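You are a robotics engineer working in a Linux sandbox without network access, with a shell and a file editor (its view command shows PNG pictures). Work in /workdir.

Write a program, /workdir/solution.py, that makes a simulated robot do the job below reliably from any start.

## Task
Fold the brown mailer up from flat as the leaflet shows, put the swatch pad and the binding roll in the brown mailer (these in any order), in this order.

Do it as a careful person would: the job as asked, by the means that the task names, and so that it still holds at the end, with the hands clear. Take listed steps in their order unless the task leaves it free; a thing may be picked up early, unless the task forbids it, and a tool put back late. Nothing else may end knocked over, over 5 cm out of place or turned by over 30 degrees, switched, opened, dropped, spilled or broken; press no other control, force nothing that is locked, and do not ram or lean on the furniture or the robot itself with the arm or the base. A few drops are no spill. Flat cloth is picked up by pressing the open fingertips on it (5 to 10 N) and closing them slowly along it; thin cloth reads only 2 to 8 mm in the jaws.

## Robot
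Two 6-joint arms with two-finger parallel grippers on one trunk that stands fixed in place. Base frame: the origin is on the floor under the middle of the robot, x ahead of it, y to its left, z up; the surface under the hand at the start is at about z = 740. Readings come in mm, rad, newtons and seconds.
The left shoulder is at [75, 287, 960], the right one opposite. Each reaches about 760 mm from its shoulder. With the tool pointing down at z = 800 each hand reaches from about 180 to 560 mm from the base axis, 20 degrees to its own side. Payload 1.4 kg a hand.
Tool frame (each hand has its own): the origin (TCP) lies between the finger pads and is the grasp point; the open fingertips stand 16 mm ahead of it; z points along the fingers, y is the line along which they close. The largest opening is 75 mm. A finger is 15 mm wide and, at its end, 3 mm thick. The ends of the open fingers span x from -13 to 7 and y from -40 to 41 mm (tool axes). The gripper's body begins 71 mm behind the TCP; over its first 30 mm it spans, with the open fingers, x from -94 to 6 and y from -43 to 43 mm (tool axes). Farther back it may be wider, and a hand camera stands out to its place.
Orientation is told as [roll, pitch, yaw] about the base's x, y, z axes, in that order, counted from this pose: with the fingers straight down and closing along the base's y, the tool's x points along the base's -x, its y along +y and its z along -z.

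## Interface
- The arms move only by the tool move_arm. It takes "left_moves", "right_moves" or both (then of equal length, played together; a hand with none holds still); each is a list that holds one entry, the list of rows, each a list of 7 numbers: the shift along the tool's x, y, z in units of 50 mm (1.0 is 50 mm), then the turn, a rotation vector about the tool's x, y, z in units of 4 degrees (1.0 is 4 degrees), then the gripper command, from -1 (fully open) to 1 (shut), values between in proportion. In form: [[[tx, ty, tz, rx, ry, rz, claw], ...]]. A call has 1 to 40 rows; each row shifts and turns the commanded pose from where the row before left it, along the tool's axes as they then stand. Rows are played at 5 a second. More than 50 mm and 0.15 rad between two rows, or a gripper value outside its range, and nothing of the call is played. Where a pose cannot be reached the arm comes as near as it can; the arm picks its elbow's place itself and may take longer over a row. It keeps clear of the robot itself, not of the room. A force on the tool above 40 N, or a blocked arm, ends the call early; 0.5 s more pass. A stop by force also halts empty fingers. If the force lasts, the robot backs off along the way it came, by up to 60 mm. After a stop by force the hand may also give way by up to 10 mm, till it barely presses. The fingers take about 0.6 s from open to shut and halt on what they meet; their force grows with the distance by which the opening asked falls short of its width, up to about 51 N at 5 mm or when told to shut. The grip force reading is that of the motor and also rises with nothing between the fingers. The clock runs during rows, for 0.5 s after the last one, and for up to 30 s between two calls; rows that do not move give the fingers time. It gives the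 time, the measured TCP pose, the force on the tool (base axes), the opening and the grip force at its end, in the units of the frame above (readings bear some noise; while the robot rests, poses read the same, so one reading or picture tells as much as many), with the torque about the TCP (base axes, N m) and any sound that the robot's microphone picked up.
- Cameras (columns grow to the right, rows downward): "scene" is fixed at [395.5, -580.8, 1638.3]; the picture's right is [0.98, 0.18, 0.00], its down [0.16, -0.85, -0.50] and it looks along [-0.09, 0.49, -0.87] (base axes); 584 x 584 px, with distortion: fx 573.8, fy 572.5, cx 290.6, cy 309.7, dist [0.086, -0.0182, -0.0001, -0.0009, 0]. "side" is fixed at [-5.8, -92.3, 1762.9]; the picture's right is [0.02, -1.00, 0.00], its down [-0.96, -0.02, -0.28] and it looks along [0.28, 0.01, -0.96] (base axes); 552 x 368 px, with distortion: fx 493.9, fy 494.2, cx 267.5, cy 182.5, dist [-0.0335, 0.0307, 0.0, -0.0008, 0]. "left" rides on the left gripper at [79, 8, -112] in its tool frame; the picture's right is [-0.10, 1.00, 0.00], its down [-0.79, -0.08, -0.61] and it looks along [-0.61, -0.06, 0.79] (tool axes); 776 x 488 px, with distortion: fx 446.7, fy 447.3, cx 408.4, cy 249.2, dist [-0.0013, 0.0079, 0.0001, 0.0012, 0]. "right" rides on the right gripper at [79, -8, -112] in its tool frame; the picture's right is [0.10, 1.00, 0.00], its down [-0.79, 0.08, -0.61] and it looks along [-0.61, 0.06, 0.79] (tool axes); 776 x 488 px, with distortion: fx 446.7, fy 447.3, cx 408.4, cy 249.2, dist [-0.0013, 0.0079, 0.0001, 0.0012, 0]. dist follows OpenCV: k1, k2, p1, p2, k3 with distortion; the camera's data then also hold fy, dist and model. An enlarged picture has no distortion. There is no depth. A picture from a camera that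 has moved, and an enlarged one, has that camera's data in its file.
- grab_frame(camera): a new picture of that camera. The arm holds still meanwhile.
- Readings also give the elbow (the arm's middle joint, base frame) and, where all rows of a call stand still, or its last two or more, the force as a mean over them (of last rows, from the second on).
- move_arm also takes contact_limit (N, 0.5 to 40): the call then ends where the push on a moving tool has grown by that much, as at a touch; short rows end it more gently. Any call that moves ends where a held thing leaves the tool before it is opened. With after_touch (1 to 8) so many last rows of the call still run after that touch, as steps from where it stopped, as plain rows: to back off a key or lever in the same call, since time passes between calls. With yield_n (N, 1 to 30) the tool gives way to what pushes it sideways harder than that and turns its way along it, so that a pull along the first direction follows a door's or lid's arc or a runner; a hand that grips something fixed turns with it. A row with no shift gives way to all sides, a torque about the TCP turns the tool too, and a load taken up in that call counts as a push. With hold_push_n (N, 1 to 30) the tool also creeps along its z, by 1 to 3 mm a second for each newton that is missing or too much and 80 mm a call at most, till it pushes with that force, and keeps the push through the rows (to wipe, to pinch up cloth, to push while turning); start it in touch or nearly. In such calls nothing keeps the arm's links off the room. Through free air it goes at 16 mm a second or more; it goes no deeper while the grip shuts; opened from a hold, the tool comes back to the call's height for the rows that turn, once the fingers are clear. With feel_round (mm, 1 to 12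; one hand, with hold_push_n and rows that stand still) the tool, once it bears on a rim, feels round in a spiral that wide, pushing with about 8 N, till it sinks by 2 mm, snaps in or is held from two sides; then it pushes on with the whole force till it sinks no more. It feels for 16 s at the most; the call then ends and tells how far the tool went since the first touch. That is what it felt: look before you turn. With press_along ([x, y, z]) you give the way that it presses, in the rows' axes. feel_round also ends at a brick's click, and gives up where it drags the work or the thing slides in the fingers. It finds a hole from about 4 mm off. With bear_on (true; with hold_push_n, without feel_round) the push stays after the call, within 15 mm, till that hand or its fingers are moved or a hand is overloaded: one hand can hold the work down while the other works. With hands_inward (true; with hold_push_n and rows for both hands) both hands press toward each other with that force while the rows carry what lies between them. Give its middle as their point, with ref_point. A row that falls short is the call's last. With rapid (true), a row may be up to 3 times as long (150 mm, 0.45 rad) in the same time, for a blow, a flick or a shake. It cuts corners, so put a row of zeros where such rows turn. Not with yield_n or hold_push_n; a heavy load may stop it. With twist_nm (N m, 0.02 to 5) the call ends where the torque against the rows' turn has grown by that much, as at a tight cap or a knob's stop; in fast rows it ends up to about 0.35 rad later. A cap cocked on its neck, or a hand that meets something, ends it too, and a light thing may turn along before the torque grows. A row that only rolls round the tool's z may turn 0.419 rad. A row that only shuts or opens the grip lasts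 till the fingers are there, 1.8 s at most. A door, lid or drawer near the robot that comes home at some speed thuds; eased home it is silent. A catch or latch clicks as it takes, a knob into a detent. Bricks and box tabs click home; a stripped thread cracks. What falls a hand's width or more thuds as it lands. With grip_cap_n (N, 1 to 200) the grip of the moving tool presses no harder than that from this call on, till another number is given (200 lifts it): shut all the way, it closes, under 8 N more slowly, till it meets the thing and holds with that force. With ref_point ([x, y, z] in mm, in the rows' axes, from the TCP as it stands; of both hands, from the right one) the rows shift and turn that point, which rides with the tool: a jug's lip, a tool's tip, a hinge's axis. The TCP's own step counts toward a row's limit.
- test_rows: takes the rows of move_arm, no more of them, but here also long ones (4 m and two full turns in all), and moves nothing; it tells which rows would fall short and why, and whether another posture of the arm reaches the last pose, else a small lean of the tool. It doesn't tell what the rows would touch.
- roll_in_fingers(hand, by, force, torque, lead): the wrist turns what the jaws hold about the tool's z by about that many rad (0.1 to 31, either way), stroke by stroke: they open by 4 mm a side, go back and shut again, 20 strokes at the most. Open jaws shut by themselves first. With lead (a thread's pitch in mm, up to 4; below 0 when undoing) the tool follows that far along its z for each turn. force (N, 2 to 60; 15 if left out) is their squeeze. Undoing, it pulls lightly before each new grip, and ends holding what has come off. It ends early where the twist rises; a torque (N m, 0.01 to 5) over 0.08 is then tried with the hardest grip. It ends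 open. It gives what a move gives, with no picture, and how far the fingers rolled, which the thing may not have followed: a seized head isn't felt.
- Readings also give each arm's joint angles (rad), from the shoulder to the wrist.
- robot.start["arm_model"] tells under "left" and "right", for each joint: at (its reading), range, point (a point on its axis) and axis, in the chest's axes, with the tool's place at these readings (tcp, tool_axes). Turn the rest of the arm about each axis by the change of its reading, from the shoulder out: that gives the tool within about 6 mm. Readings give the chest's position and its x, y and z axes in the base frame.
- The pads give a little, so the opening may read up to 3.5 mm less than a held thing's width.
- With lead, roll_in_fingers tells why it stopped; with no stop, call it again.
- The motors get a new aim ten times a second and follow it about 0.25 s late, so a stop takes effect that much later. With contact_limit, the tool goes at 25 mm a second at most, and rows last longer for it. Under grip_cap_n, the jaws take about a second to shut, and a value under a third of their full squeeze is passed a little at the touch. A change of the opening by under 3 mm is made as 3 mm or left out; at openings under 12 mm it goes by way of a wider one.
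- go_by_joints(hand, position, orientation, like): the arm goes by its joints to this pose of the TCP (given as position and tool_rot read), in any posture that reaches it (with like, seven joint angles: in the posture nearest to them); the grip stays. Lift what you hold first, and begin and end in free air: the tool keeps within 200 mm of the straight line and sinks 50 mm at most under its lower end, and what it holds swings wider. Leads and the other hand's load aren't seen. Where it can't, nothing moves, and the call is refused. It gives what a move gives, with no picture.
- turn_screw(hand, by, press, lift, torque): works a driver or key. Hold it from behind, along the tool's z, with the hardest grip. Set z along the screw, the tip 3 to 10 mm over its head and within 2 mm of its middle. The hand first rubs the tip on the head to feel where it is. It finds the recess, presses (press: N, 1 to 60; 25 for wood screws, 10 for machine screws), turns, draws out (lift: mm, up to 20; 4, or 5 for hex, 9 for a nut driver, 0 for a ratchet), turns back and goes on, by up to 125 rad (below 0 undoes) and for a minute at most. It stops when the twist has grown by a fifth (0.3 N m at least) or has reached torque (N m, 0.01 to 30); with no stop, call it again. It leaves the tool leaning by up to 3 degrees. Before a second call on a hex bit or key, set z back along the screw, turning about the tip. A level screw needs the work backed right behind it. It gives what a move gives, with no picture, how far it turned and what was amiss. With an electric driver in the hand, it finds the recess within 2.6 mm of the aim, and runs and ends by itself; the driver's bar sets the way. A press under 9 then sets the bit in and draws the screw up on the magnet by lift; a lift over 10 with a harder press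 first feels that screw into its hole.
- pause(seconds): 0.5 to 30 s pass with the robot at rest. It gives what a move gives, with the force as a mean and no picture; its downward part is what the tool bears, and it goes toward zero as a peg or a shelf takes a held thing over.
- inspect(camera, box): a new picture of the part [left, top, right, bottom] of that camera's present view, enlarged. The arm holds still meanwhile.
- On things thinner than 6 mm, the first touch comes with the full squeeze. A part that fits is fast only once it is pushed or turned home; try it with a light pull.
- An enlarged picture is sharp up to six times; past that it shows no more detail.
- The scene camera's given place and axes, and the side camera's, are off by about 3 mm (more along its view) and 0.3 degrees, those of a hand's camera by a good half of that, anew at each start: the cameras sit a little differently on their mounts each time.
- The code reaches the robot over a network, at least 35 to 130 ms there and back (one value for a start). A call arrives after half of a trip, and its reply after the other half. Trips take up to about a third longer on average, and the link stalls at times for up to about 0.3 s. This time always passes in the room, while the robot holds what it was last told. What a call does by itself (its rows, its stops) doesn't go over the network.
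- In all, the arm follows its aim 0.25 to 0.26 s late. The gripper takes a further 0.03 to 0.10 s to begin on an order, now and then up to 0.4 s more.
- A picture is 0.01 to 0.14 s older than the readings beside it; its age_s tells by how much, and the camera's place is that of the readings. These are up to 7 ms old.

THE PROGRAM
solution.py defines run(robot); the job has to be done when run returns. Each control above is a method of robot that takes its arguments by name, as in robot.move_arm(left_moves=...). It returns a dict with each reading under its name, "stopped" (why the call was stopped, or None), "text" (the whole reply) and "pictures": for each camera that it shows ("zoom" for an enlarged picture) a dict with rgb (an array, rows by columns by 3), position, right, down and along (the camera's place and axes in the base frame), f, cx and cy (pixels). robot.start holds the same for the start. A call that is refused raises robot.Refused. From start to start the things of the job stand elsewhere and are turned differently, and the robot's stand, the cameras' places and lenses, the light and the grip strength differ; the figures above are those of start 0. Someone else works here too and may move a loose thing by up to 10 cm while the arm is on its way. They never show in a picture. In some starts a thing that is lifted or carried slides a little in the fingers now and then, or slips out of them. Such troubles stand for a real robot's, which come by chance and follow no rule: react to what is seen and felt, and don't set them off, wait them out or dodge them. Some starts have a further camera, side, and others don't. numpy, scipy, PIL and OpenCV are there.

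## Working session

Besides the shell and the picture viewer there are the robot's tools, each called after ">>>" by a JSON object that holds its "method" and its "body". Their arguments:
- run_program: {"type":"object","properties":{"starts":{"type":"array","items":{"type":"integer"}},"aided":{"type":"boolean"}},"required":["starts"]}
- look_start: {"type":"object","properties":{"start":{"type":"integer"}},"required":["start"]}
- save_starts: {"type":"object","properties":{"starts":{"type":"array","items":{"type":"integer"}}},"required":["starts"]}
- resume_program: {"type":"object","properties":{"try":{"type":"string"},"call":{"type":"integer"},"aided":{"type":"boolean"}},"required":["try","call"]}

Start 0 reads:
clock: 0.0
left_position: [259.3, 84.4, 993.8]
left_tool_rot: [-0.003, 0.002, -0.002]
left_wrist_force: [-0.6, -0.2, 0.1]
left_moment: [0.01, -0.02, -0.01]
left_grip_width: 74.9
left_finger_force: 0.0
left_joint angles: [0.724, 0.204, 0.0, 1.545, 1.393, 1.566, 0.721]
left_elbow: [115.0, 251.0, 1219.1]
right_position: [254.1, -465.4, 1007.1]
right_tool_rot: [-0.009, 0.0, -0.002]
right_wrist_force: [0.6, -0.2, -0.5]
right_moment: [0.02, 0.02, -0.01]
right_grip_width: 74.9
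right_finger_force: 0.1
right_joint angles: [-0.604, 0.066, 0.0, 1.649, 1.419, 1.578, -0.602]
right_elbow: [91.0, -321.1, 1222.9]
chest position: [-0.1, 0.0, 960.1]
chest axes: [[1.0, 0.0004, 0.0], [-0.0004, 1.0, 0.0], [0.0, 0.0, 1.0]]
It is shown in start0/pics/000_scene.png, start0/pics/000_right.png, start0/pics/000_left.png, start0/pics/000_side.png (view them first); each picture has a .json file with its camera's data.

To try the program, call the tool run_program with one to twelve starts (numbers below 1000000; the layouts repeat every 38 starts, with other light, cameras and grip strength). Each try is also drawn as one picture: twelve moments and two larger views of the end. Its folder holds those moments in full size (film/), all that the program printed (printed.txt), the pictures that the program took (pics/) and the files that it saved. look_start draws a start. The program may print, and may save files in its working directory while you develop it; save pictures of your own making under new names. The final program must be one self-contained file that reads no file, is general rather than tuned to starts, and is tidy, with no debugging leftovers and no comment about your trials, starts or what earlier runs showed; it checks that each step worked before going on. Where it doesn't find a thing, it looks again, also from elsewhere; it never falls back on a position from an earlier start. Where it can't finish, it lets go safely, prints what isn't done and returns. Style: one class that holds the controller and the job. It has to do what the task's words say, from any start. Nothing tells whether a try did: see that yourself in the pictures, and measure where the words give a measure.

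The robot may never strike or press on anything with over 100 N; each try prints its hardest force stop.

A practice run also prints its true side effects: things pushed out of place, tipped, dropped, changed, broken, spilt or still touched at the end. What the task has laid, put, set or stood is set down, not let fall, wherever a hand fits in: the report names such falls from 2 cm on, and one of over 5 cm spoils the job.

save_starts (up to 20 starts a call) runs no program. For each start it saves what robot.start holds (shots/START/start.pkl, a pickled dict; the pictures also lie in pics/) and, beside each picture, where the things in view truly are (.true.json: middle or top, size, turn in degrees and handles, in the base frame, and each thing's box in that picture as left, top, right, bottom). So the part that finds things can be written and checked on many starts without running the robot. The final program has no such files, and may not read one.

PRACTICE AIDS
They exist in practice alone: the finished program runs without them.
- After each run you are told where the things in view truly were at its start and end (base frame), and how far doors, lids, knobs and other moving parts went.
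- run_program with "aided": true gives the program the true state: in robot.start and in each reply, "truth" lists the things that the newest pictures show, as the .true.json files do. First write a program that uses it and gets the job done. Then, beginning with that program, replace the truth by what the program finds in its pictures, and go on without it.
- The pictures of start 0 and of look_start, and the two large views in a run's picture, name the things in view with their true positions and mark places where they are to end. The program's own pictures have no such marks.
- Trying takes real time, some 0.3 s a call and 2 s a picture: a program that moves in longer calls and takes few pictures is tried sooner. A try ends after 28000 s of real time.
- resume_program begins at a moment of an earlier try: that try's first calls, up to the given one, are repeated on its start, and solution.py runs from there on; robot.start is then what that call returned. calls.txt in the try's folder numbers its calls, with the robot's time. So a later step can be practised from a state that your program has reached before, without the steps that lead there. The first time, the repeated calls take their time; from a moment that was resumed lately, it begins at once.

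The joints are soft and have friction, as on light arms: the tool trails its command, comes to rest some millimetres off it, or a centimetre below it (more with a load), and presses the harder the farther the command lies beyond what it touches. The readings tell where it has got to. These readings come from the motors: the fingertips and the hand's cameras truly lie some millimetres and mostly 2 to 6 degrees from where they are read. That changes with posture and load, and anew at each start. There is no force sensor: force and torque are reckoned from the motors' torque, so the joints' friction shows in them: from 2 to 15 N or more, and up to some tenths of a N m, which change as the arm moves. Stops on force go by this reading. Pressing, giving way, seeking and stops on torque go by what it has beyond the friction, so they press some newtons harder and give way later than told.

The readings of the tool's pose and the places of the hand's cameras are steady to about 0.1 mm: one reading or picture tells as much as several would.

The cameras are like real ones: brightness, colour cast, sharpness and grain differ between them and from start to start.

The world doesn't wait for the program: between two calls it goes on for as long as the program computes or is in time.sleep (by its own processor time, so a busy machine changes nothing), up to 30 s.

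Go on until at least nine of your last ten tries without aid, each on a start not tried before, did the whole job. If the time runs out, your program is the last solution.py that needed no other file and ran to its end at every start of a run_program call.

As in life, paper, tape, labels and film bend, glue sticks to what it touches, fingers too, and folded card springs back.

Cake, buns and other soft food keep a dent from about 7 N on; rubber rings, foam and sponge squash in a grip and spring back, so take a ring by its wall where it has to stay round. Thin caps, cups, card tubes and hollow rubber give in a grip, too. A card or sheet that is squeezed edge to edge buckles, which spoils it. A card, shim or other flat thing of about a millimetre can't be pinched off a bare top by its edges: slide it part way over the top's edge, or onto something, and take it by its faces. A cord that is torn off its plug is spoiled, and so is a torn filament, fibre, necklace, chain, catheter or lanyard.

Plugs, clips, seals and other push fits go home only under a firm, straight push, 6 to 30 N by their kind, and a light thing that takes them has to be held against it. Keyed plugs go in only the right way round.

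```bash
cd /workdir; ls -laR . | head -50; cat start0/pics/*.json; nproc; free -g; python3 -V
```

```text
.:
total 16
drwxr-xr-x  4 agent agent 4096 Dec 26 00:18 .
drwxr-xr-x 22 root  root  4096 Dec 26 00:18 ..
drwxr-xr-x  2 agent agent 4096 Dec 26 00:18 pics
drwxr-xr-x  3 agent agent 4096 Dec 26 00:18 start0

./pics:
total 8
drwxr-xr-x 2 agent agent 4096 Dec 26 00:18 .
drwxr-xr-x 4 agent agent 4096 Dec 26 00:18 ..

./start0:
total 12
drwxr-xr-x 3 agent agent 4096 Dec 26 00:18 .
drwxr-xr-x 4 agent agent 4096 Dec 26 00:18 ..
drwxr-xr-x 2 agent agent 4096 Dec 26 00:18 pics

./start0/pics:
total 1772
drwxr-xr-x 2 agent agent   4096 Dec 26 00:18 .
drwxr-xr-x 3 agent agent   4096 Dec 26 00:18 ..
-rw-r--r-- 1 agent agent    274 Jan  1  1970 000_left.json
-rw-r--r-- 1 agent agent 466759 Jan  1  1970 000_left.png
-rw-r--r-- 1 agent agent    276 Jan  1  1970 000_right.json
-rw-r--r-- 1 agent agent 513496 Jan  1  1970 000_right.png
-rw-r--r-- 1 agent agent    271 Jan  1  1970 000_scene.json
-rw-r--r-- 1 agent agent 463442 Jan  1  1970 000_scene.png
-rw-r--r-- 1 agent agent    268 Jan  1  1970 000_side.json
-rw-r--r-- 1 agent agent 339764 Jan  1  1970 000_side.png
{"position": [179.8, 93.6, 1106.4], "right": [0.0974, 0.9952, -0.0038], "down": [0.7881, -0.0748, 0.611], "along": [0.6077, -0.0625, -0.7916], "f": 446.7, "cx": 408.4, "cy": 249.2, "fy": 447.3, "dist": [-0.0013, 0.0079, 0.0001, 0.0012, 0], "model": "radial", "age_s": 0.088}{"position": [175.3, -472.0, 1119.4], "right": [-0.0974, 0.9952, -0.0093], "down": [0.7862, 0.0826, 0.6124], "along": [0.6102, 0.0523, -0.7906], "f": 446.7, "cx": 408.4, "cy": 249.2, "fy": 447.3, "dist": [-0.0013, 0.0079, 0.0001, 0.0012, 0], "model": "radial", "age_s": 0.087}{"position": [395.5, -580.8, 1638.3], "right": [0.9831, 0.1829, 0.0], "down":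 [0.1584, -0.8514, -0.5], "along": [-0.0915, 0.4916, -0.866], "f": 573.8, "cx": 290.6, "cy": 309.7, "fy": 572.5, "dist": [0.086, -0.0182, -0.0001, -0.0009, 0], "model": "radial", "age_s": 0.105}{"position": [-5.8, -92.3, 1762.9], "right": [0.0187, -0.9998, 0.0], "down": [-0.961, -0.0179, -0.276], "along": [0.276, 0.0052, -0.9612], "f": 493.9, "cx": 267.5, "cy": 182.5, "fy": 494.2, "dist": [-0.0335, 0.0307, 0.0, -0.0008, 0], "model": "radial", "age_s": 0.095}2
               total        used        free      shared  buff/cache   available
Mem:               3           0           3           0           0           3
Swap:              0           0           0
Python 3.13.15
```

View /workdir/start0/pics/000_scene.png

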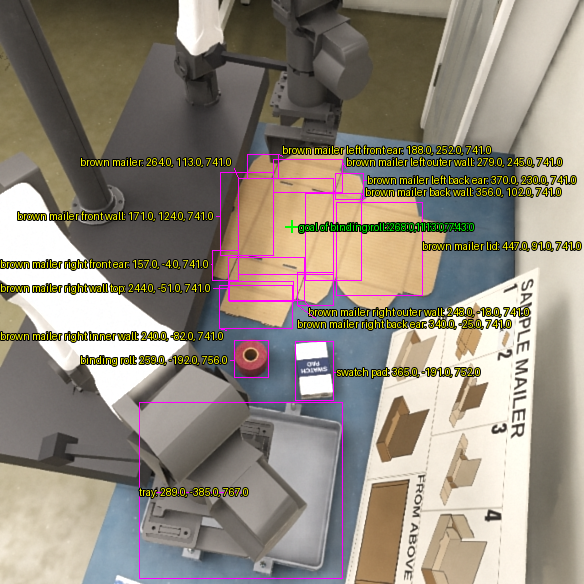

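View /workdir/start0/pics/000_right.png

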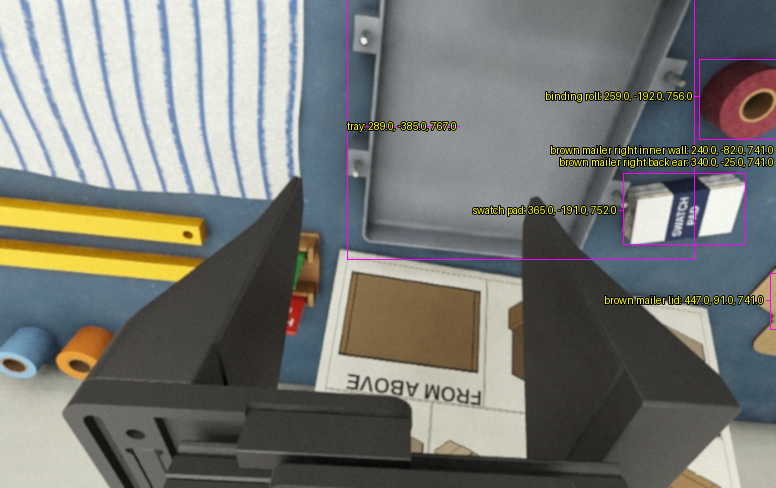

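View /workdir/start0/pics/000_left.png

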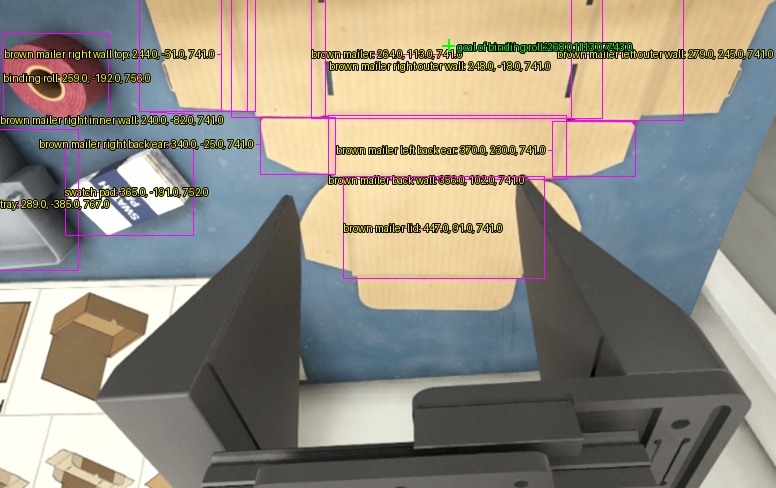

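View /workdir/start0/pics/000_side.png

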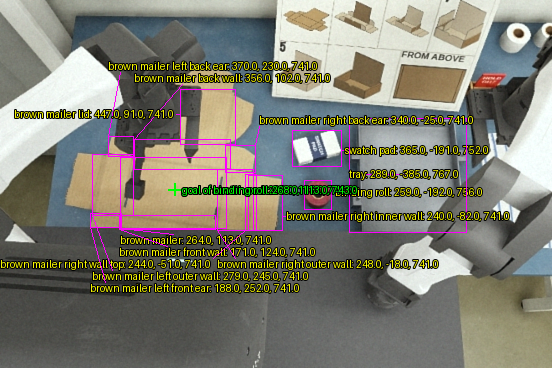

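>>> {"method": "save_starts", "body": {"starts": [0,1,2,3,4,5,6,7,8,9,10,11,12,13,14,15,16,17,18,19]}}

```text
shots/0: start.pkl, pics/000_scene.true.json, pics/000_right.true.json, pics/000_left.true.json, pics/000_side.true.json
shots/1: start.pkl, pics/000_scene.true.json, pics/000_right.true.json, pics/000_left.true.json, pics/000_side.true.json
shots/2: start.pkl, pics/000_scene.true.json, pics/000_right.true.json, pics/000_left.true.json, pics/000_side.true.json
shots/3: start.pkl, pics/000_scene.true.json, pics/000_right.true.json, pics/000_left.true.json, pics/000_side.true.json
shots/4: start.pkl, pics/000_scene.true.json, pics/000_right.true.json, pics/000_left.true.json, pics/000_side.true.json
shots/5: start.pkl, pics/000_scene.true.json, pics/000_right.true.json, pics/000_left.true.json, pics/000_side.true.json
shots/6: start.pkl, pics/000_scene.true.json, pics/000_right.true.json, pics/000_left.true.json, pics/000_side.true.json
shots/7: start.pkl, pics/000_scene.true.json, pics/000_right.true.json, pics/000_left.true.json, pics/000_side.true.json
shots/8: start.pkl, pics/000_scene.true.json, pics/000_right.true.json, pics/000_left.true.json, pics/000_side.true.json
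shots/9: start.pkl, pics/000_scene.true.json, pics/000_right.true.json, pics/000_left.true.json, pics/000_side.true.json
shots/10: start.pkl, pics/000_scene.true.json, pics/000_right.true.json, pics/000_left.true.json, pics/000_side.true.json
shots/11: start.pkl, pics/000_scene.true.json, pics/000_right.true.json, pics/000_left.true.json, pics/000_side.true.json
shots/12: start.pkl, pics/000_scene.true.json, pics/000_right.true.json, pics/000_left.true.json, pics/000_side.true.json
shots/13: start.pkl, pics/000_scene.true.json, pics/000_right.true.json, pics/000_left.true.json, pics/000_side.true.json
shots/14: start.pkl, pics/000_scene.true.json, pics/000_right.true.json, pics/000_left.true.json, pics/000_side.true.json
shots/15: start.pkl, pics/000_scene.true.json, pics/000_right.true.json, pics/000_left.true.json, pics/000_side.true.json
shots/16: start.pkl, pics/000_scene.true.json, pics/000_right.true.json, pics/000_left.true.json, pics/000_side.true.json
shots/17: start.pkl, pics/000_scene.true.json, pics/000_right.true.json, pics/000_left.true.json, pics/000_side.true.json
shots/18: start.pkl, pics/000_scene.true.json, pics/000_right.true.json, pics/000_left.true.json, pics/000_side.true.json
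shots/19: start.pkl, pics/000_scene.true.json, pics/000_right.true.json, pics/000_left.true.json, pics/000_side.true.json
```

>>> {"method": "save_starts", "body": {"starts": [20,21,22,23,24,25,26,27,28,29,30,31,32,33,34,35,36,37]}}

```text
shots/20: start.pkl, pics/000_scene.true.json, pics/000_right.true.json, pics/000_left.true.json, pics/000_side.true.json
shots/21: start.pkl, pics/000_scene.true.json, pics/000_right.true.json, pics/000_left.true.json, pics/000_side.true.json
shots/22: start.pkl, pics/000_scene.true.json, pics/000_right.true.json, pics/000_left.true.json, pics/000_side.true.json
shots/23: start.pkl, pics/000_scene.true.json, pics/000_right.true.json, pics/000_left.true.json, pics/000_side.true.json
shots/24: start.pkl, pics/000_scene.true.json, pics/000_right.true.json, pics/000_left.true.json, pics/000_side.true.json
shots/25: start.pkl, pics/000_scene.true.json, pics/000_right.true.json, pics/000_left.true.json, pics/000_side.true.json
shots/26: start.pkl, pics/000_scene.true.json, pics/000_right.true.json, pics/000_left.true.json, pics/000_side.true.json
shots/27: start.pkl, pics/000_scene.true.json, pics/000_right.true.json, pics/000_left.true.json, pics/000_side.true.json
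shots/28: start.pkl, pics/000_scene.true.json, pics/000_right.true.json, pics/000_left.true.json, pics/000_side.true.json
shots/29: start.pkl, pics/000_scene.true.json, pics/000_right.true.json, pics/000_left.true.json, pics/000_side.true.json
shots/30: start.pkl, pics/000_scene.true.json, pics/000_right.true.json, pics/000_left.true.json, pics/000_side.true.json
shots/31: start.pkl, pics/000_scene.true.json, pics/000_right.true.json, pics/000_left.true.json, pics/000_side.true.json
shots/32: start.pkl, pics/000_scene.true.json, pics/000_right.true.json, pics/000_left.true.json, pics/000_side.true.json
shots/33: start.pkl, pics/000_scene.true.json, pics/000_right.true.json, pics/000_left.true.json, pics/000_side.true.json
shots/34: start.pkl, pics/000_scene.true.json, pics/000_right.true.json, pics/000_left.true.json, pics/000_side.true.json
shots/35: start.pkl, pics/000_scene.true.json, pics/000_right.true.json, pics/000_left.true.json, pics/000_side.true.json
shots/36: start.pkl, pics/000_scene.true.json, pics/000_right.true.json, pics/000_left.true.json, pics/000_side.true.json
shots/37: start.pkl, pics/000_scene.true.json, pics/000_right.true.json, pics/000_left.true.json, pics/000_side.true.json
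```

```bash
cd /workdir; ls shots/0 shots/0/pics; cat shots/0/pics/000_scene.true.json; echo; python3 -c "
import pickle
s=pickle.load(open('shots/0/start.pkl','rb'))
for k,v in s.items():
    if k=='pictures':
        for c,p in v.items(): print(c,{kk:(vv if kk!='rgb' else vv.shape) for kk,vv in p.items()})
    else: print(k,':',v)
"; pip list 2>/dev/null
```

```text
shots/0:
pics
start.pkl

shots/0/pics:
000_left.json
000_left.png
000_left.true.json
000_right.json
000_right.png
000_right.true.json
000_scene.json
000_scene.png
000_scene.true.json
000_side.json
000_side.png
000_side.true.json
{"time_s": 0.0, "things": [{"name": "brown mailer", "centre": [264.0, 113.0, 741.0], "size": [206.0, 128.0, 3.0], "yaw": -97.0, "tilt": 0, "foot_top_z": [740.0, 743.0], "box": [238, 178, 333, 274]}, {"name": "swatch pad", "centre": [365.0, -191.0, 752.0], "size": [93.0, 53.0, 25.0], "yaw": 107.0, "tilt": 0, "foot_top_z": [740.0, 765.0], "box": [295, 341, 333, 400]}, {"name": "brown mailer inside", "top": [268.0, 113.0, 743.0], "size": [162.0, 101.0], "yaw": -97.0}, {"name": "binding roll", "centre": [259.0, -192.0, 756.0], "size": [54.0, 54.0, 32.0], "yaw": -101.0, "tilt": 0, "foot_top_z": [740.0, 772.0], "box": [234, 340, 268, 377]}, {"name": "brown mailer front wall", "centre": [171.0, 124.0, 741.0], "moves": "turns", "axis": [0.12, 0.99, 0.0], "pivot": [200.0, 121.0, 741.0], "now": 0.0, "shut_open": [90.0, 0.0], "box": [220, 172, 273, 255]}, {"name": "brown mailer right outer wall", "centre": [248.0, -18.0, 741.0], "moves": "turns", "axis": [-0.99, 0.12, 0.0], "pivot": [251.0, 11.0, 741.0], "now": 0.0, "shut_open": [90.0, 0.0], "box": [228, 257, 304, 300]}, {"name": "brown mailer back wall", "centre": [356.0, 102.0, 741.0], "moves": "turns", "axis": [-0.12, -0.99, 0.0], "pivot":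 [327.0, 106.0, 741.0], "now": -0.0, "shut_open": [90.0, 0.0], "box": [305, 193, 361, 280]}, {"name": "tray", "centre": [289.0, -385.0, 767.0], "size": [244.0, 272.0, 55.0], "yaw": -90.0, "tilt": 0, "foot_top_z": [740.0, 795.0], "box": [139, 402, 342, 578]}, {"name": "brown mailer right front ear", "centre": [157.0, -4.0, 741.0], "handles": [[159.0, -27.0, 741.0]], "moves": "turns", "axis": [-0.99, 0.12, 0.0], "pivot": [159.0, 25.0, 741.0], "now": -0.0, "shut_open": [90.0, 0.0], "box": [212, 250, 238, 280]}, {"name": "brown mailer right wall top", "centre": [244.0, -51.0, 741.0], "moves": "turns", "axis": [-0.99, 0.12, 0.0], "pivot": [245.0, -47.0, 741.0], "now": 0.0, "shut_open": [90.0, 0.0], "box": [229, 281, 293, 301]}, {"name": "brown mailer right back ear", "centre": [340.0, -25.0, 741.0], "handles": [[333.0, -48.0, 741.0]], "moves": "turns", "axis": [-0.99, 0.12, 0.0], "pivot": [345.0, 3.0, 741.0], "now": 0.0, "shut_open": [90.0, 0.0], "box": [297, 272, 333, 305]}, {"name": "brown mailer right inner wall", "centre": [240.0, -82.0, 741.0], "handles": [[238.0, -103.0, 741.0]], "moves": "turns", "axis": [-0.99, 0.12, 0.0], "pivot": [244.0, -54.0, 741.0], "now": 0.0, "shut_open": [90.0, 0.0], "box": [219, 285, 292, 328]}, {"name": "brown mailer left outer wall", "centre": [279.0, 245.0, 741.0], "moves": "turns", "axis": [0.99, -0.12, 0.0], "pivot": [276.0, 216.0, 741.0], "now": 0.0, "shut_open": [90.0, 0.0], "box": [273, 159, 342, 192]}, {"name": "brown mailer left front ear", "centre": [188.0, 252.0, 741.0], "handles": [[194.0, 274.0, 741.0]], "moves": "turns", "axis": [0.99, -0.12, 0.0], "pivot": [182.0, 223.0, 741.0], "now": -0.0, "shut_open": [90.0, 0.0], "box": [247, 154, 278, 178]}, {"name": "brown mailer left back ear", "centre": [370.0, 230.0, 741.0], "handles":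 [[369.0, 254.0, 741.0]], "moves": "turns", "axis": [0.99, -0.12, 0.0], "pivot": [368.0, 201.0, 741.0], "now": 0.0, "shut_open": [90.0, 0.0], "box": [335, 173, 363, 199]}, {"name": "brown mailer lid", "centre": [447.0, 91.0, 741.0], "moves": "turns", "axis": [-0.12, -0.99, 0.0], "pivot": [385.0, 99.0, 741.0], "now": -0.0, "shut_open": [90.0, 0.0], "box": [336, 202, 422, 295]}]}
stopped : None
text : clock: 0.0
left_position: [259.3, 84.4, 993.8]
left_tool_rot: [-0.003, 0.002, -0.002]
left_wrist_force: [-0.6, -0.2, 0.1]
left_moment: [0.01, -0.02, -0.01]
left_grip_width: 74.9
left_finger_force: 0.0
left_joint angles: [0.724, 0.204, 0.0, 1.545, 1.393, 1.566, 0.721]
left_elbow: [115.0, 251.0, 1219.1]
right_position: [254.1, -465.4, 1007.1]
right_tool_rot: [-0.009, 0.0, -0.002]
right_wrist_force: [0.6, -0.2, -0.5]
right_moment: [0.02, 0.02, -0.01]
right_grip_width: 74.9
right_finger_force: 0.1
right_joint angles: [-0.604, 0.066, 0.0, 1.649, 1.419, 1.578, -0.602]
right_elbow: [91.0, -321.1, 1222.9]
chest position: [-0.1, 0.0, 960.1]
chest axes: [[1.0, 0.0004, 0.0], [-0.0004, 1.0, 0.0], [0.0, 0.0, 1.0]]
clock : 0.0
left_position : [259.3, 84.4, 993.8]
left_tool_rot : [-0.003, 0.002, -0.002]
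left_wrist_force : [-0.6, -0.2, 0.1]
left_moment : [0.01, -0.02, -0.01]
left_grip_width : 74.9
left_finger_force : 0.0
left_joint angles : [0.724, 0.204, 0.0, 1.545, 1.393, 1.566, 0.721]
left_elbow : [115.0, 251.0, 1219.1]
right_position : [254.1, -465.4, 1007.1]
right_tool_rot : [-0.009, 0.0, -0.002]
right_wrist_force : [0.6, -0.2, -0.5]
right_moment : [0.02, 0.02, -0.01]
right_grip_width : 74.9
right_finger_force : 0.1
right_joint angles : [-0.604, 0.066, 0.0, 1.649, 1.419, 1.578, -0.602]
right_elbow : [91.0, -321.1, 1222.9]
chest position : [-0.1, 0.0, 960.1]
chest axes : [[1.0, 0.0004, 0.0], [-0.0004, 1.0, 0.0], [0.0, 0.0, 1.0]]
scene {'position': array([ 395.5, -580.8, 1638.3]), 'right': array([0.9831, 0.1829, 0.    ]), 'down': array([ 0.1584, -0.8514, -0.5   ]), 'along': array([-0.0915,  0.4916, -0.866 ]), 'f': 573.8, 'cx': 290.6, 'cy': 309.7, 'fy': 572.5, 'dist': array([ 0.086 , -0.0182, -0.0001, -0.0009,  0.    ]), 'model': 'radial', 'age_s': 0.105, 'rgb': (584, 584, 3)}
right {'position': array([ 175.3, -472. , 1119.4]), 'right': array([-0.0974,  0.9952, -0.0093]), 'down': array([0.7862, 0.0826, 0.6124]), 'along': array([ 0.6102,  0.0523, -0.7906]), 'f': 446.7, 'cx': 408.4, 'cy': 249.2, 'fy': 447.3, 'dist': array([-0.0013,  0.0079,  0.0001,  0.0012,  0.    ]), 'model': 'radial', 'age_s': 0.087, 'rgb': (488, 776, 3)}
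left {'position': array([ 179.8,   93.6, 1106.4]), 'right': array([ 0.0974,  0.9952, -0.0038]), 'down': array([ 0.7881, -0.0748,  0.611 ]), 'along': array([ 0.6077, -0.0625, -0.7916]), 'f': 446.7, 'cx': 408.4, 'cy': 249.2, 'fy': 447.3, 'dist': array([-0.0013,  0.0079,  0.0001,  0.0012,  0.    ]), 'model': 'radial', 'age_s': 0.088, 'rgb': (488, 776, 3)}
side {'position': array([  -5.8,  -92.3, 1762.9]), 'right': array([ 0.0187, -0.9998,  0.    ]), 'down': array([-0.961 , -0.0179, -0.276 ]), 'along': array([ 0.276 ,  0.0052, -0.9612]), 'f': 493.9, 'cx': 267.5, 'cy': 182.5, 'fy': 494.2, 'dist': array([-0.0335,  0.0307,  0.    , -0.0008,  0.    ]), 'model': 'radial', 'age_s': 0.095, 'rgb': (368, 552, 3)}
arm_model : {'left': {'at': [0.72361, 0.20351, 0.0, 1.54549, 1.3919, 1.56626, 0.72134], 'range': [[-2.58309, 3.01942], [-1.53589, 2.05949], [0.0, 0.0], [0.03491, 3.05433], [-1.53589, 1.53589], [0.03491, 3.10669], [-2.05949, 2.05949]], 'point': [[60.0, 300.0, -40.9], [75.0, 286.7, 0.0], [75.0, 286.7, 0.0], [115.0, 251.4, 258.6], [303.6, 84.7, 274.2], [333.3, 58.6, 200.2], [303.6, 84.6, 164.9]], 'axis': [[0.0, 0.0, -1.0], [0.662, 0.7495, 0.0], [0.0, 0.0, 0.0], [0.662, 0.7495, 0.0], [0.662, 0.7495, 0.0], [0.7495, -0.662, 0.0007], [0.0025, 0.0038, 1.0]], 'slides': [False, False, False, False, False, False, False], 'tcp': [259.3, 84.2, 34.0], 'tool_axes': [[-1.0, 0.0022, 0.0024], [0.0022, 1.0, -0.0038], [-0.0025, -0.0038, -1.0]]}, 'right': {'at': [-0.60423, 0.06667, 0.0, 1.64969, 1.41948, 1.57813, -0.60196], 'range': [[-2.58309, 3.01942], [-1.53589, 2.05949], [0.0, 0.0], [0.03491, 3.05433], [-1.53589, 1.53589], [0.03491, 3.10669], [-2.05949, 2.05949]], 'point': [[60.0, -300.0, -40.9], [76.5, -311.3, 0.0], [76.5, -311.3, 0.0], [91.0, -321.3, 263.4], [297.6, -464.0, 287.2], [330.5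, -486.7, 213.4], [298.0, -464.6, 177.9]], 'axis': [[0.0, 0.0, 1.0], [0.5681, 0.823, 0.0], [0.0, 0.0, 0.0], [0.5681, 0.823, 0.0], [0.5681, 0.823, 0.0], [-0.823, 0.5681, -0.0057], [0.0005, -0.0093, -1.0]], 'slides': [False, False, False, False, False, False, False], 'tcp': [254.0, -465.7, 46.9], 'tool_axes': [[-1.0, 0.0022, -0.0005], [0.0022, 1.0, -0.0093], [0.0005, -0.0093, -1.0]]}}
```

```bash
cd /workdir; mkdir -p v; cat > mont.py <<'E'
import pickle,numpy as np,cv2,sys
from PIL import Image,ImageDraw
def mont(ims,cols,sz=None,labels=None):
    if sz: ims=[cv2.resize(i,sz,interpolation=cv2.INTER_AREA) for i in ims]
    h=max(i.shape[0] for i in ims);w=max(i.shape[1] for i in ims)
    rows=(len(ims)+cols-1)//cols
    o=np.zeros((rows*h,cols*w,3),np.uint8)
    for k,i in enumerate(ims):
        r,c=divmod(k,cols);o[r*h:r*h+i.shape[0],c*w:c*w+i.shape[1]]=i
        if labels: cv2.putText(o,str(labels[k]),(c*w+5,r*h+18),0,0.6,(255,0,0),2)
    return o
if __name__=='__main__':
    S=[pickle.load(open(f'shots/{i}/start.pkl','rb')) for i in range(38)]
    for j in range(0,38,12):
        ids=list(range(j,min(38,j+12)))
        Image.fromarray(mont([S[i]['pictures']['scene']['rgb'] for i in ids],4,(480,480),ids)).save(f'v/scene{j}.png')
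    for i,s in enumerate(S):
        print(i,list(s['pictures']),s['pictures']['scene']['position'],s['pictures']['scene']['rgb'].shape,s['pictures']['left']['rgb'].shape,s['chest position'],s['left_position'],s['right_position'])
E
python3 mont.py; python3 -c "
import json
for i in range(38):
    T={}
    for c in ['scene','side','left','right']:
        try:
            for t in json.load(open(f'shots/{i}/pics/000_{c}.true.json'))['things']: T[t['name']]=t
        except Exception as e: pass
    print(i,' | '.join(f\"{n} {t['centre']} {t['size']} {t['yaw']}\" for n,t in T.items() if 'size' in t and 'centre' in t).replace('.0',''))
"
```

```text
0 ['scene', 'right', 'left', 'side'] [ 395.5 -580.8 1638.3] (584, 584, 3) (488, 776, 3) [-0.1, 0.0, 960.1] [259.3, 84.4, 993.8] [254.1, -465.4, 1007.1]
1 ['scene', 'right', 'left', 'side'] [ 166.7 -634.2 1599.3] (584, 584, 3) (488, 776, 3) [0.2, -0.1, 960.0] [319.4, 234.3, 951.6] [356.8, -486.7, 951.0]
2 ['scene', 'right', 'left', 'side'] [-293.6 -922.5 2148.4] (584, 584, 3) (488, 776, 3) [-0.1, -0.1, 960.1] [283.8, 175.7, 1006.9] [278.8, -441.5, 951.4]
3 ['scene', 'right', 'left', 'side'] [  35.7 -467.3 1632. ] (584, 584, 3) (488, 776, 3) [0.1, 0.1, 960.2] [345.6, 193.6, 951.5] [275.2, -446.8, 951.3]
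4 ['scene', 'right', 'left', 'side'] [-618.9 -987.6 1835.9] (584, 584, 3) (488, 776, 3) [0.1, 0.0, 960.1] [235.9, 487.7, 1001.9] [281.5, -432.2, 997.7]
5 ['scene', 'right', 'left', 'side'] [-354.9 1623.9 2076.3] (584, 584, 3) (488, 776, 3) [-0.2, -0.1, 960.1] [311.2, 123.4, 951.6] [271.3, -446.7, 1017.1]
6 ['scene', 'right', 'left', 'side'] [ 524.9  709.6 1377.8] (584, 584, 3) (488, 776, 3) [0.2, 0.1, 960.0] [303.8, 141.1, 977.7] [343.9, -503.5, 951.4]
7 ['scene', 'right', 'left', 'side'] [ -81.4 -789.9 1805.9] (584, 584, 3) (488, 776, 3) [0.1, 0.2, 960.1] [314.4, 236.9, 952.7] [302.0, -391.0, 950.3]
8 ['scene', 'right', 'left', 'side'] [-139.2  830.5 1718.2] (584, 584, 3) (488, 776, 3) [0.0, -0.0, 960.1] [333.0, 212.1, 952.6] [326.7, -74.6, 953.0]
9 ['scene', 'right', 'left', 'side'] [ 359.1  735.3 1425.9] (584, 584, 3) (488, 776, 3) [0.1, 0.1, 960.1] [288.6, 170.6, 991.1] [360.1, -161.8, 952.0]
10 ['scene', 'right', 'left', 'side'] [ 275.4 -606.9 1593.3] (584, 584, 3) (488, 776, 3) [0.1, 0.1, 960.0] [364.6, 207.3, 951.6] [271.3, -448.7, 989.0]
11 ['scene', 'right', 'left', 'side'] [ -51.3  785.2 1368. ] (584, 584, 3) (488, 776, 3) [0.1, 0.1, 959.9] [323.7, 423.1, 982.1] [313.3, -353.3, 948.8]
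12 ['scene', 'right', 'left', 'side'] [ 477.1 -612.  1567.6] (584, 584, 3) (488, 776, 3) [-0.2, 0.1, 960.1] [317.9, 233.8, 992.0] [294.3, -408.4, 949.2]
13 ['scene', 'right', 'left', 'side'] [  591.8 -1093.3  1664.2] (584, 584, 3) (488, 776, 3) [-0.1, -0.0, 960.0] [316.1, 107.5, 951.9] [245.1, -480.1, 1008.7]
14 ['scene', 'right', 'left', 'side'] [ 133.5 -753.9 1430.6] (584, 584, 3) (488, 776, 3) [0.0, -0.0, 959.9] [331.3, 367.2, 997.5] [272.5, -18.5, 989.1]
15 ['scene', 'right', 'left', 'side'] [ 137.3 -527.3 1614.8] (584, 584, 3) (488, 776, 3) [0.1, 0.0, 959.7] [328.2, 221.8, 952.6] [290.2, -412.6, 950.7]
16 ['scene', 'right', 'left', 'side'] [ 661.5 -704.4 1416.4] (584, 584, 3) (488, 776, 3) [-0.2, 0.1, 960.1] [304.8, 251.8, 951.7] [293.0, -418.1, 952.0]
17 ['scene', 'right', 'left', 'side'] [ 234.2 -598.  1564.8] (584, 584, 3) (488, 776, 3) [0.2, 0.1, 960.1] [335.8, 311.1, 952.7] [306.7, -381.6, 949.9]
18 ['scene', 'right', 'left', 'side'] [ 466.1 1068.7 2115.5] (584, 584, 3) (488, 776, 3) [-0.1, -0.3, 959.9] [299.0, 150.2, 985.3] [304.0, -137.8, 986.6]
19 ['scene', 'right', 'left', 'side'] [-200.8 -858.5 2271.8] (584, 584, 3) (488, 776, 3) [0.1, 0.0, 959.9] [252.1, 104.5, 1017.3] [249.4, -474.5, 987.3]
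20 ['scene', 'right', 'left', 'side'] [  61.4 -432.7 1671.4] (584, 584, 3) (488, 776, 3) [-0.0, 0.0, 959.9] [306.1, 248.5, 951.9] [383.4, -433.9, 948.3]
21 ['scene', 'right', 'left', 'side'] [ 638.2 -697.8 1457.5] (584, 584, 3) (488, 776, 3) [0.2, 0.1, 959.9] [342.4, 318.8, 951.6] [304.7, -382.7, 950.6]
22 ['scene', 'right', 'left', 'side'] [ 247.1 -670.2 1554.9] (584, 584, 3) (488, 776, 3) [-0.1, -0.1, 960.0] [240.3, 485.0, 980.0] [280.7, -438.8, 981.7]
23 ['scene', 'right', 'left', 'side'] [ 179.6 -568.3 1652.9] (584, 584, 3) (488, 776, 3) [-0.1, 0.1, 960.1] [351.8, 178.9, 951.9] [340.2, -508.2, 952.3]
24 ['scene', 'right', 'left', 'side'] [ -11.3 -429.9 1639.7] (584, 584, 3) (488, 776, 3) [0.1, 0.1, 960.0] [325.5, 295.9, 1022.6] [382.0, -434.7, 947.8]
25 ['scene', 'right', 'left', 'side'] [ 223.8 1329.6 1847.4] (584, 584, 3) (488, 776, 3) [-0.0, 0.0, 959.9] [383.6, 209.4, 951.5] [362.1, -159.3, 951.5]
26 ['scene', 'right', 'left', 'side'] [ 215.1 -493.2 1641.2] (584, 584, 3) (488, 776, 3) [-0.1, 0.0, 960.0] [347.2, 283.6, 951.8] [304.1, -385.9, 949.5]
27 ['scene', 'right', 'left', 'side'] [ 234.3   22.7 1843.3] (584, 584, 3) (488, 776, 3) [-0.2, 0.1, 960.0] [263.6, 377.4, 972.5] [271.8, 29.9, 951.9]
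28 ['scene', 'right', 'left', 'side'] [ 564.2 -474.4 1663.6] (584, 584, 3) (488, 776, 3) [0.0, -0.0, 960.1] [324.4, 226.1, 978.6] [295.4, -406.3, 984.1]
29 ['scene', 'right', 'left', 'side'] [ 405.7  349.  2132.8] (584, 584, 3) (488, 776, 3) [0.1, 0.0, 960.0] [265.5, 61.2, 990.4] [343.7, -194.3, 951.7]
30 ['scene', 'right', 'left', 'side'] [ 186.8  582.1 1462.4] (584, 584, 3) (488, 776, 3) [-0.1, -0.2, 960.1] [266.7, 59.2, 976.2] [337.9, -204.5, 951.9]
31 ['scene', 'right', 'left', 'side'] [ 400.2  593.7 1661.3] (584, 584, 3) (488, 776, 3) [-0.0, -0.1, 960.1] [377.2, 443.5, 950.4] [326.2, -223.3, 975.0]
32 ['scene', 'right', 'left', 'side'] [ 135.3 -495.9 1687.9] (584, 584, 3) (488, 776, 3) [0.1, -0.0, 959.9] [218.7, 501.2, 1011.5] [370.9, -457.9, 949.2]
33 ['scene', 'right', 'left', 'side'] [ 673.5 -884.5 1767.8] (584, 584, 3) (488, 776, 3) [-0.1, 0.1, 960.0] [345.4, 308.0, 989.5] [299.2, -393.9, 951.5]
34 ['scene', 'right', 'left', 'side'] [-234.8 -478.8 1950.9] (584, 584, 3) (488, 776, 3) [-0.1, 0.1, 959.8] [318.5, 232.8, 980.5] [376.0, -447.6, 951.0]
35 ['scene', 'right', 'left', 'side'] [  499.6 -1111.   1528.1] (584, 584, 3) (488, 776, 3) [0.3, 0.1, 959.9] [325.1, 224.9, 951.5] [280.7, -437.6, 987.6]
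36 ['scene', 'right', 'left', 'side'] [  53.2 -312.2 1762.6] (584, 584, 3) (488, 776, 3) [-0.0, 0.1, 959.9] [316.6, 237.5, 995.1] [283.5, -426.9, 993.6]
37 ['scene', 'right', 'left', 'side'] [  11.9 -716.5 1904. ] (584, 584, 3) (488, 776, 3) [0.1, -0.1, 960.0] [301.0, 144.9, 1002.5] [281.4, -432.7, 1009.8]
0 brown mailer [264, 113, 741] [206, 128, 3] -97 | swatch pad [365, -191, 752] [93, 53, 25] 107 | binding roll [259, -192, 756] [54, 54, 32] -101 | tray [289, -385, 767] [244, 272, 55] -90
1 brown mailer [464, 191, 741] [206, 128, 3] -67 | swatch pad [602, -92, 752] [93, 53, 25] 32 | binding roll [468, -134, 756] [54, 54, 32] 87 | tray [489, -335, 767] [244, 272, 55] -90 | green tag [655, -520, 780] [50, 4, 70] -90
2 brown mailer [390, 191, 741] [206, 128, 3] -112 | swatch pad [408, -158, 752] [93, 53, 25] 127 | binding roll [303, -205, 756] [54, 54, 32] 27 | tray [389, -385, 767] [244, 272, 55] -90 | green tag [555, -570, 780] [50, 4, 70] -90
3 brown mailer [420, 154, 741] [206, 128, 3] -78 | swatch pad [478, -136, 752] [93, 53, 25] 47 | binding roll [319, -153, 756] [54, 54, 32] -172 | tray [439, -335, 767] [244, 272, 55] -90
4 brown mailer [436, 159, 741] [206, 128, 3] -85 | swatch pad [369, -126, 752] [93, 53, 25] 169 | binding roll [261, -79, 756] [54, 54, 32] 38 | tray [389, -335, 767] [244, 272, 55] -90 | green tag [555, -520, 780] [50, 4, 70] -90 | red tag [615, -520, 780] [50, 4, 70] -90
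5 brown mailer [385, 141, 741] [206, 128, 3] -86 | swatch pad [573, -130, 752] [93, 53, 25] -44 | binding roll [434, -136, 756] [54, 54, 32] 24
6 brown mailer [307, 126, 741] [206, 128, 3] -84 | swatch pad [514, -92, 752] [93, 53, 25] 66 | binding roll [327, -151, 756] [54, 54, 32] 13 | tray [389, -335, 767] [244, 272, 55] -90 | green tag [555, -520, 780] [50, 4, 70] -90
7 brown mailer [434, 243, 741] [206, 128, 3] -45 | swatch pad [412, -35, 752] [93, 53, 25] -41 | binding roll [292, -22, 756] [54, 54, 32] -62 | tray [389, -235, 767] [244, 272, 55] -90 | green tag [555, -420, 780] [50, 4, 70] -90
8 brown mailer [382, 163, 741] [206, 128, 3] -110 | swatch pad [409, -99, 752] [93, 53, 25] -134 | binding roll [238, -174, 756] [54, 54, 32] 121
9 brown mailer [453, 128, 741] [206, 128, 3] -55 | swatch pad [482, -185, 752] [93, 53, 25] -57 | binding roll [350, -105, 756] [54, 54, 32] 140 | tray [389, -385, 767] [244, 272, 55] -90
10 brown mailer [393, 134, 741] [206, 128, 3] -96 | swatch pad [577, -110, 752] [93, 53, 25] -12 | binding roll [474, -136, 756] [54, 54, 32] 145
11 brown mailer [285, 270, 741] [206, 128, 3] -93 | swatch pad [414, 10, 752] [93, 53, 25] 32 | binding roll [278, -19, 756] [54, 54, 32] -172 | tray [339, -235, 767] [244, 272, 55] -90 | green tag [505, -420, 780] [50, 4, 70] -90 | red tag [565, -420, 780] [50, 4, 70] -90
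12 brown mailer [407, 208, 741] [206, 128, 3] -99 | swatch pad [334, -90, 752] [93, 53, 25] -18 | binding roll [503, -10, 756] [54, 54, 32] -69 | tray [389, -285, 767] [244, 272, 55] -90 | green tag [555, -470, 780] [50, 4, 70] -90
13 brown mailer [398, 75, 741] [206, 128, 3] -103 | swatch pad [533, -195, 752] [93, 53, 25] 109 | binding roll [318, -220, 756] [54, 54, 32] 91
14 brown mailer [280, 227, 741] [206, 128, 3] -80 | swatch pad [390, -61, 752] [93, 53, 25] 25 | binding roll [257, -72, 756] [54, 54, 32] 16
15 brown mailer [401, 201, 741] [206, 128, 3] -117 | swatch pad [448, -61, 752] [93, 53, 25] 120 | binding roll [345, -84, 756] [54, 54, 32] 53 | tray [389, -335, 767] [244, 272, 55] -90
16 brown mailer [325, 179, 741] [206, 128, 3] -97 | swatch pad [448, -40, 752] [93, 53, 25] 0 | binding roll [338, -111, 756] [54, 54, 32] -30 | tray [389, -285, 767] [244, 272, 55] -90
17 brown mailer [307, 242, 741] [206, 128, 3] -98 | swatch pad [428, 17, 752] [93, 53, 25] 171 | binding roll [340, -98, 756] [54, 54, 32] -48 | tray [389, -285, 767] [244, 272, 55] -90
18 brown mailer [275, 106, 741] [206, 128, 3] -92 | swatch pad [390, -148, 752] [93, 53, 25] -125 | binding roll [200, -192, 756] [54, 54, 32] -61
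19 brown mailer [344, 91, 741] [206, 128, 3] -67 | swatch pad [493, -185, 752] [93, 53, 25] 88 | binding roll [295, -209, 756] [54, 54, 32] -1 | tray [389, -385, 767] [244, 272, 55] -90
20 brown mailer [426, 260, 741] [206, 128, 3] -70 | swatch pad [574, -34, 752] [93, 53, 25] 54 | binding roll [428, -23, 756] [54, 54, 32] -144 | tray [489, -235, 767] [244, 272, 55] -90
21 brown mailer [375, 282, 741] [206, 128, 3] -65 | swatch pad [553, -21, 752] [93, 53, 25] -98 | binding roll [444, -37, 756] [54, 54, 32] -51 | tray [439, -235, 767] [244, 272, 55] -90
22 brown mailer [412, 184, 741] [206, 128, 3] -84 | swatch pad [564, -143, 752] [93, 53, 25] 28 | binding roll [433, -139, 756] [54, 54, 32] -16 | tray [489, -335, 767] [244, 272, 55] -90 | green tag [655, -520, 780] [50, 4, 70] -90
23 brown mailer [436, 136, 741] [206, 128, 3] -110 | swatch pad [355, -170, 752] [93, 53, 25] -24 | binding roll [480, -109, 756] [54, 54, 32] 150 | tray [389, -385, 767] [244, 272, 55] -90 | green tag [555, -570, 780] [50, 4, 70] -90
24 brown mailer [385, 244, 741] [206, 128, 3] -108 | swatch pad [462, -73, 752] [93, 53, 25] -173 | binding roll [313, -58, 756] [54, 54, 32] -50 | tray [439, -285, 767] [244, 272, 55] -90 | green tag [605, -470, 780] [50, 4, 70] -90 | red tag [665, -470, 780] [50, 4, 70] -90
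25 brown mailer [410, 125, 741] [206, 128, 3] -78 | swatch pad [557, -105, 752] [93, 53, 25] 164 | binding roll [386, -208, 756] [54, 54, 32] 56
26 brown mailer [389, 250, 741] [206, 128, 3] -102 | swatch pad [423, -47, 752] [93, 53, 25] -12 | binding roll [305, -24, 756] [54, 54, 32] -82 | tray [339, -285, 767] [244, 272, 55] -90 | green tag [505, -470, 780] [50, 4, 70] -90
27 brown mailer [285, 271, 741] [206, 128, 3] -69 | swatch pad [368, -37, 752] [93, 53, 25] -30 | binding roll [224, 48, 756] [54, 54, 32] 157
28 brown mailer [342, 189, 741] [206, 128, 3] -65 | swatch pad [400, -65, 752] [93, 53, 25] 21 | binding roll [240, -64, 756] [54, 54, 32] -55 | tray [289, -335, 767] [244, 272, 55] -90 | green tag [455, -520, 780] [50, 4, 70] -90
29 brown mailer [265, 85, 741] [206, 128, 3] -103 | swatch pad [379, -179, 752] [93, 53, 25] 152 | binding roll [239, -208, 756] [54, 54, 32] 40
30 brown mailer [376, 54, 741] [206, 128, 3] -74 | swatch pad [343, -251, 752] [93, 53, 25] 157 | binding roll [516, -200, 756] [54, 54, 32] 172 | tray [389, -435, 767] [244, 272, 55] -90
31 brown mailer [422, -22, 741] [206, 128, 3] -70 | swatch pad [375, -246, 752] [93, 53, 25] -159 | binding roll [254, -223, 756] [54, 54, 32] 75 | tray [389, -435, 767] [244, 272, 55] -90
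32 brown mailer [431, 223, 741] [206, 128, 3] -82 | swatch pad [384, -93, 752] [93, 53, 25] -40 | binding roll [534, -68, 756] [54, 54, 32] 36 | tray [439, -285, 767] [244, 272, 55] -90 | green tag [605, -470, 780] [50, 4, 70] -90 | red tag [665, -470, 780] [50, 4, 70] -90 | keeper bar [654, -675, 748] [250, 22, 16] -90
33 brown mailer [336, 229, 741] [206, 128, 3] -64 | swatch pad [467, -79, 752] [93, 53, 25] -155 | binding roll [314, -44, 756] [54, 54, 32] -115 | tray [389, -285, 767] [244, 272, 55] -90 | green tag [555, -470, 780] [50, 4, 70] -90
34 brown mailer [424, 209, 741] [206, 128, 3] -54 | swatch pad [333, -49, 752] [93, 53, 25] -80 | binding roll [424, -36, 756] [54, 54, 32] 5 | tray [439, -335, 767] [244, 272, 55] -90 | green tag [605, -520, 780] [50, 4, 70] -90
35 brown mailer [397, 164, 741] [206, 128, 3] -110 | swatch pad [499, -118, 752] [93, 53, 25] -173 | binding roll [378, -111, 756] [54, 54, 32] 120 | tray [389, -335, 767] [244, 272, 55] -90
36 brown mailer [214, 140, 741] [206, 128, 3] -79 | swatch pad [375, -80, 752] [93, 53, 25] -64 | binding roll [256, -136, 756] [54, 54, 32] -138 | tray [289, -385, 767] [244, 272, 55] -90 | green tag [455, -570, 780] [50, 4, 70] -90
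37 brown mailer [415, 170, 741] [206, 128, 3] -71 | swatch pad [465, -104, 752] [93, 53, 25] 13 | binding roll [300, -123, 756] [54, 54, 32] -154 | tray [339, -335, 767] [244, 272, 55] -90 | green tag [505, -520, 780] [50, 4, 70] -90
```

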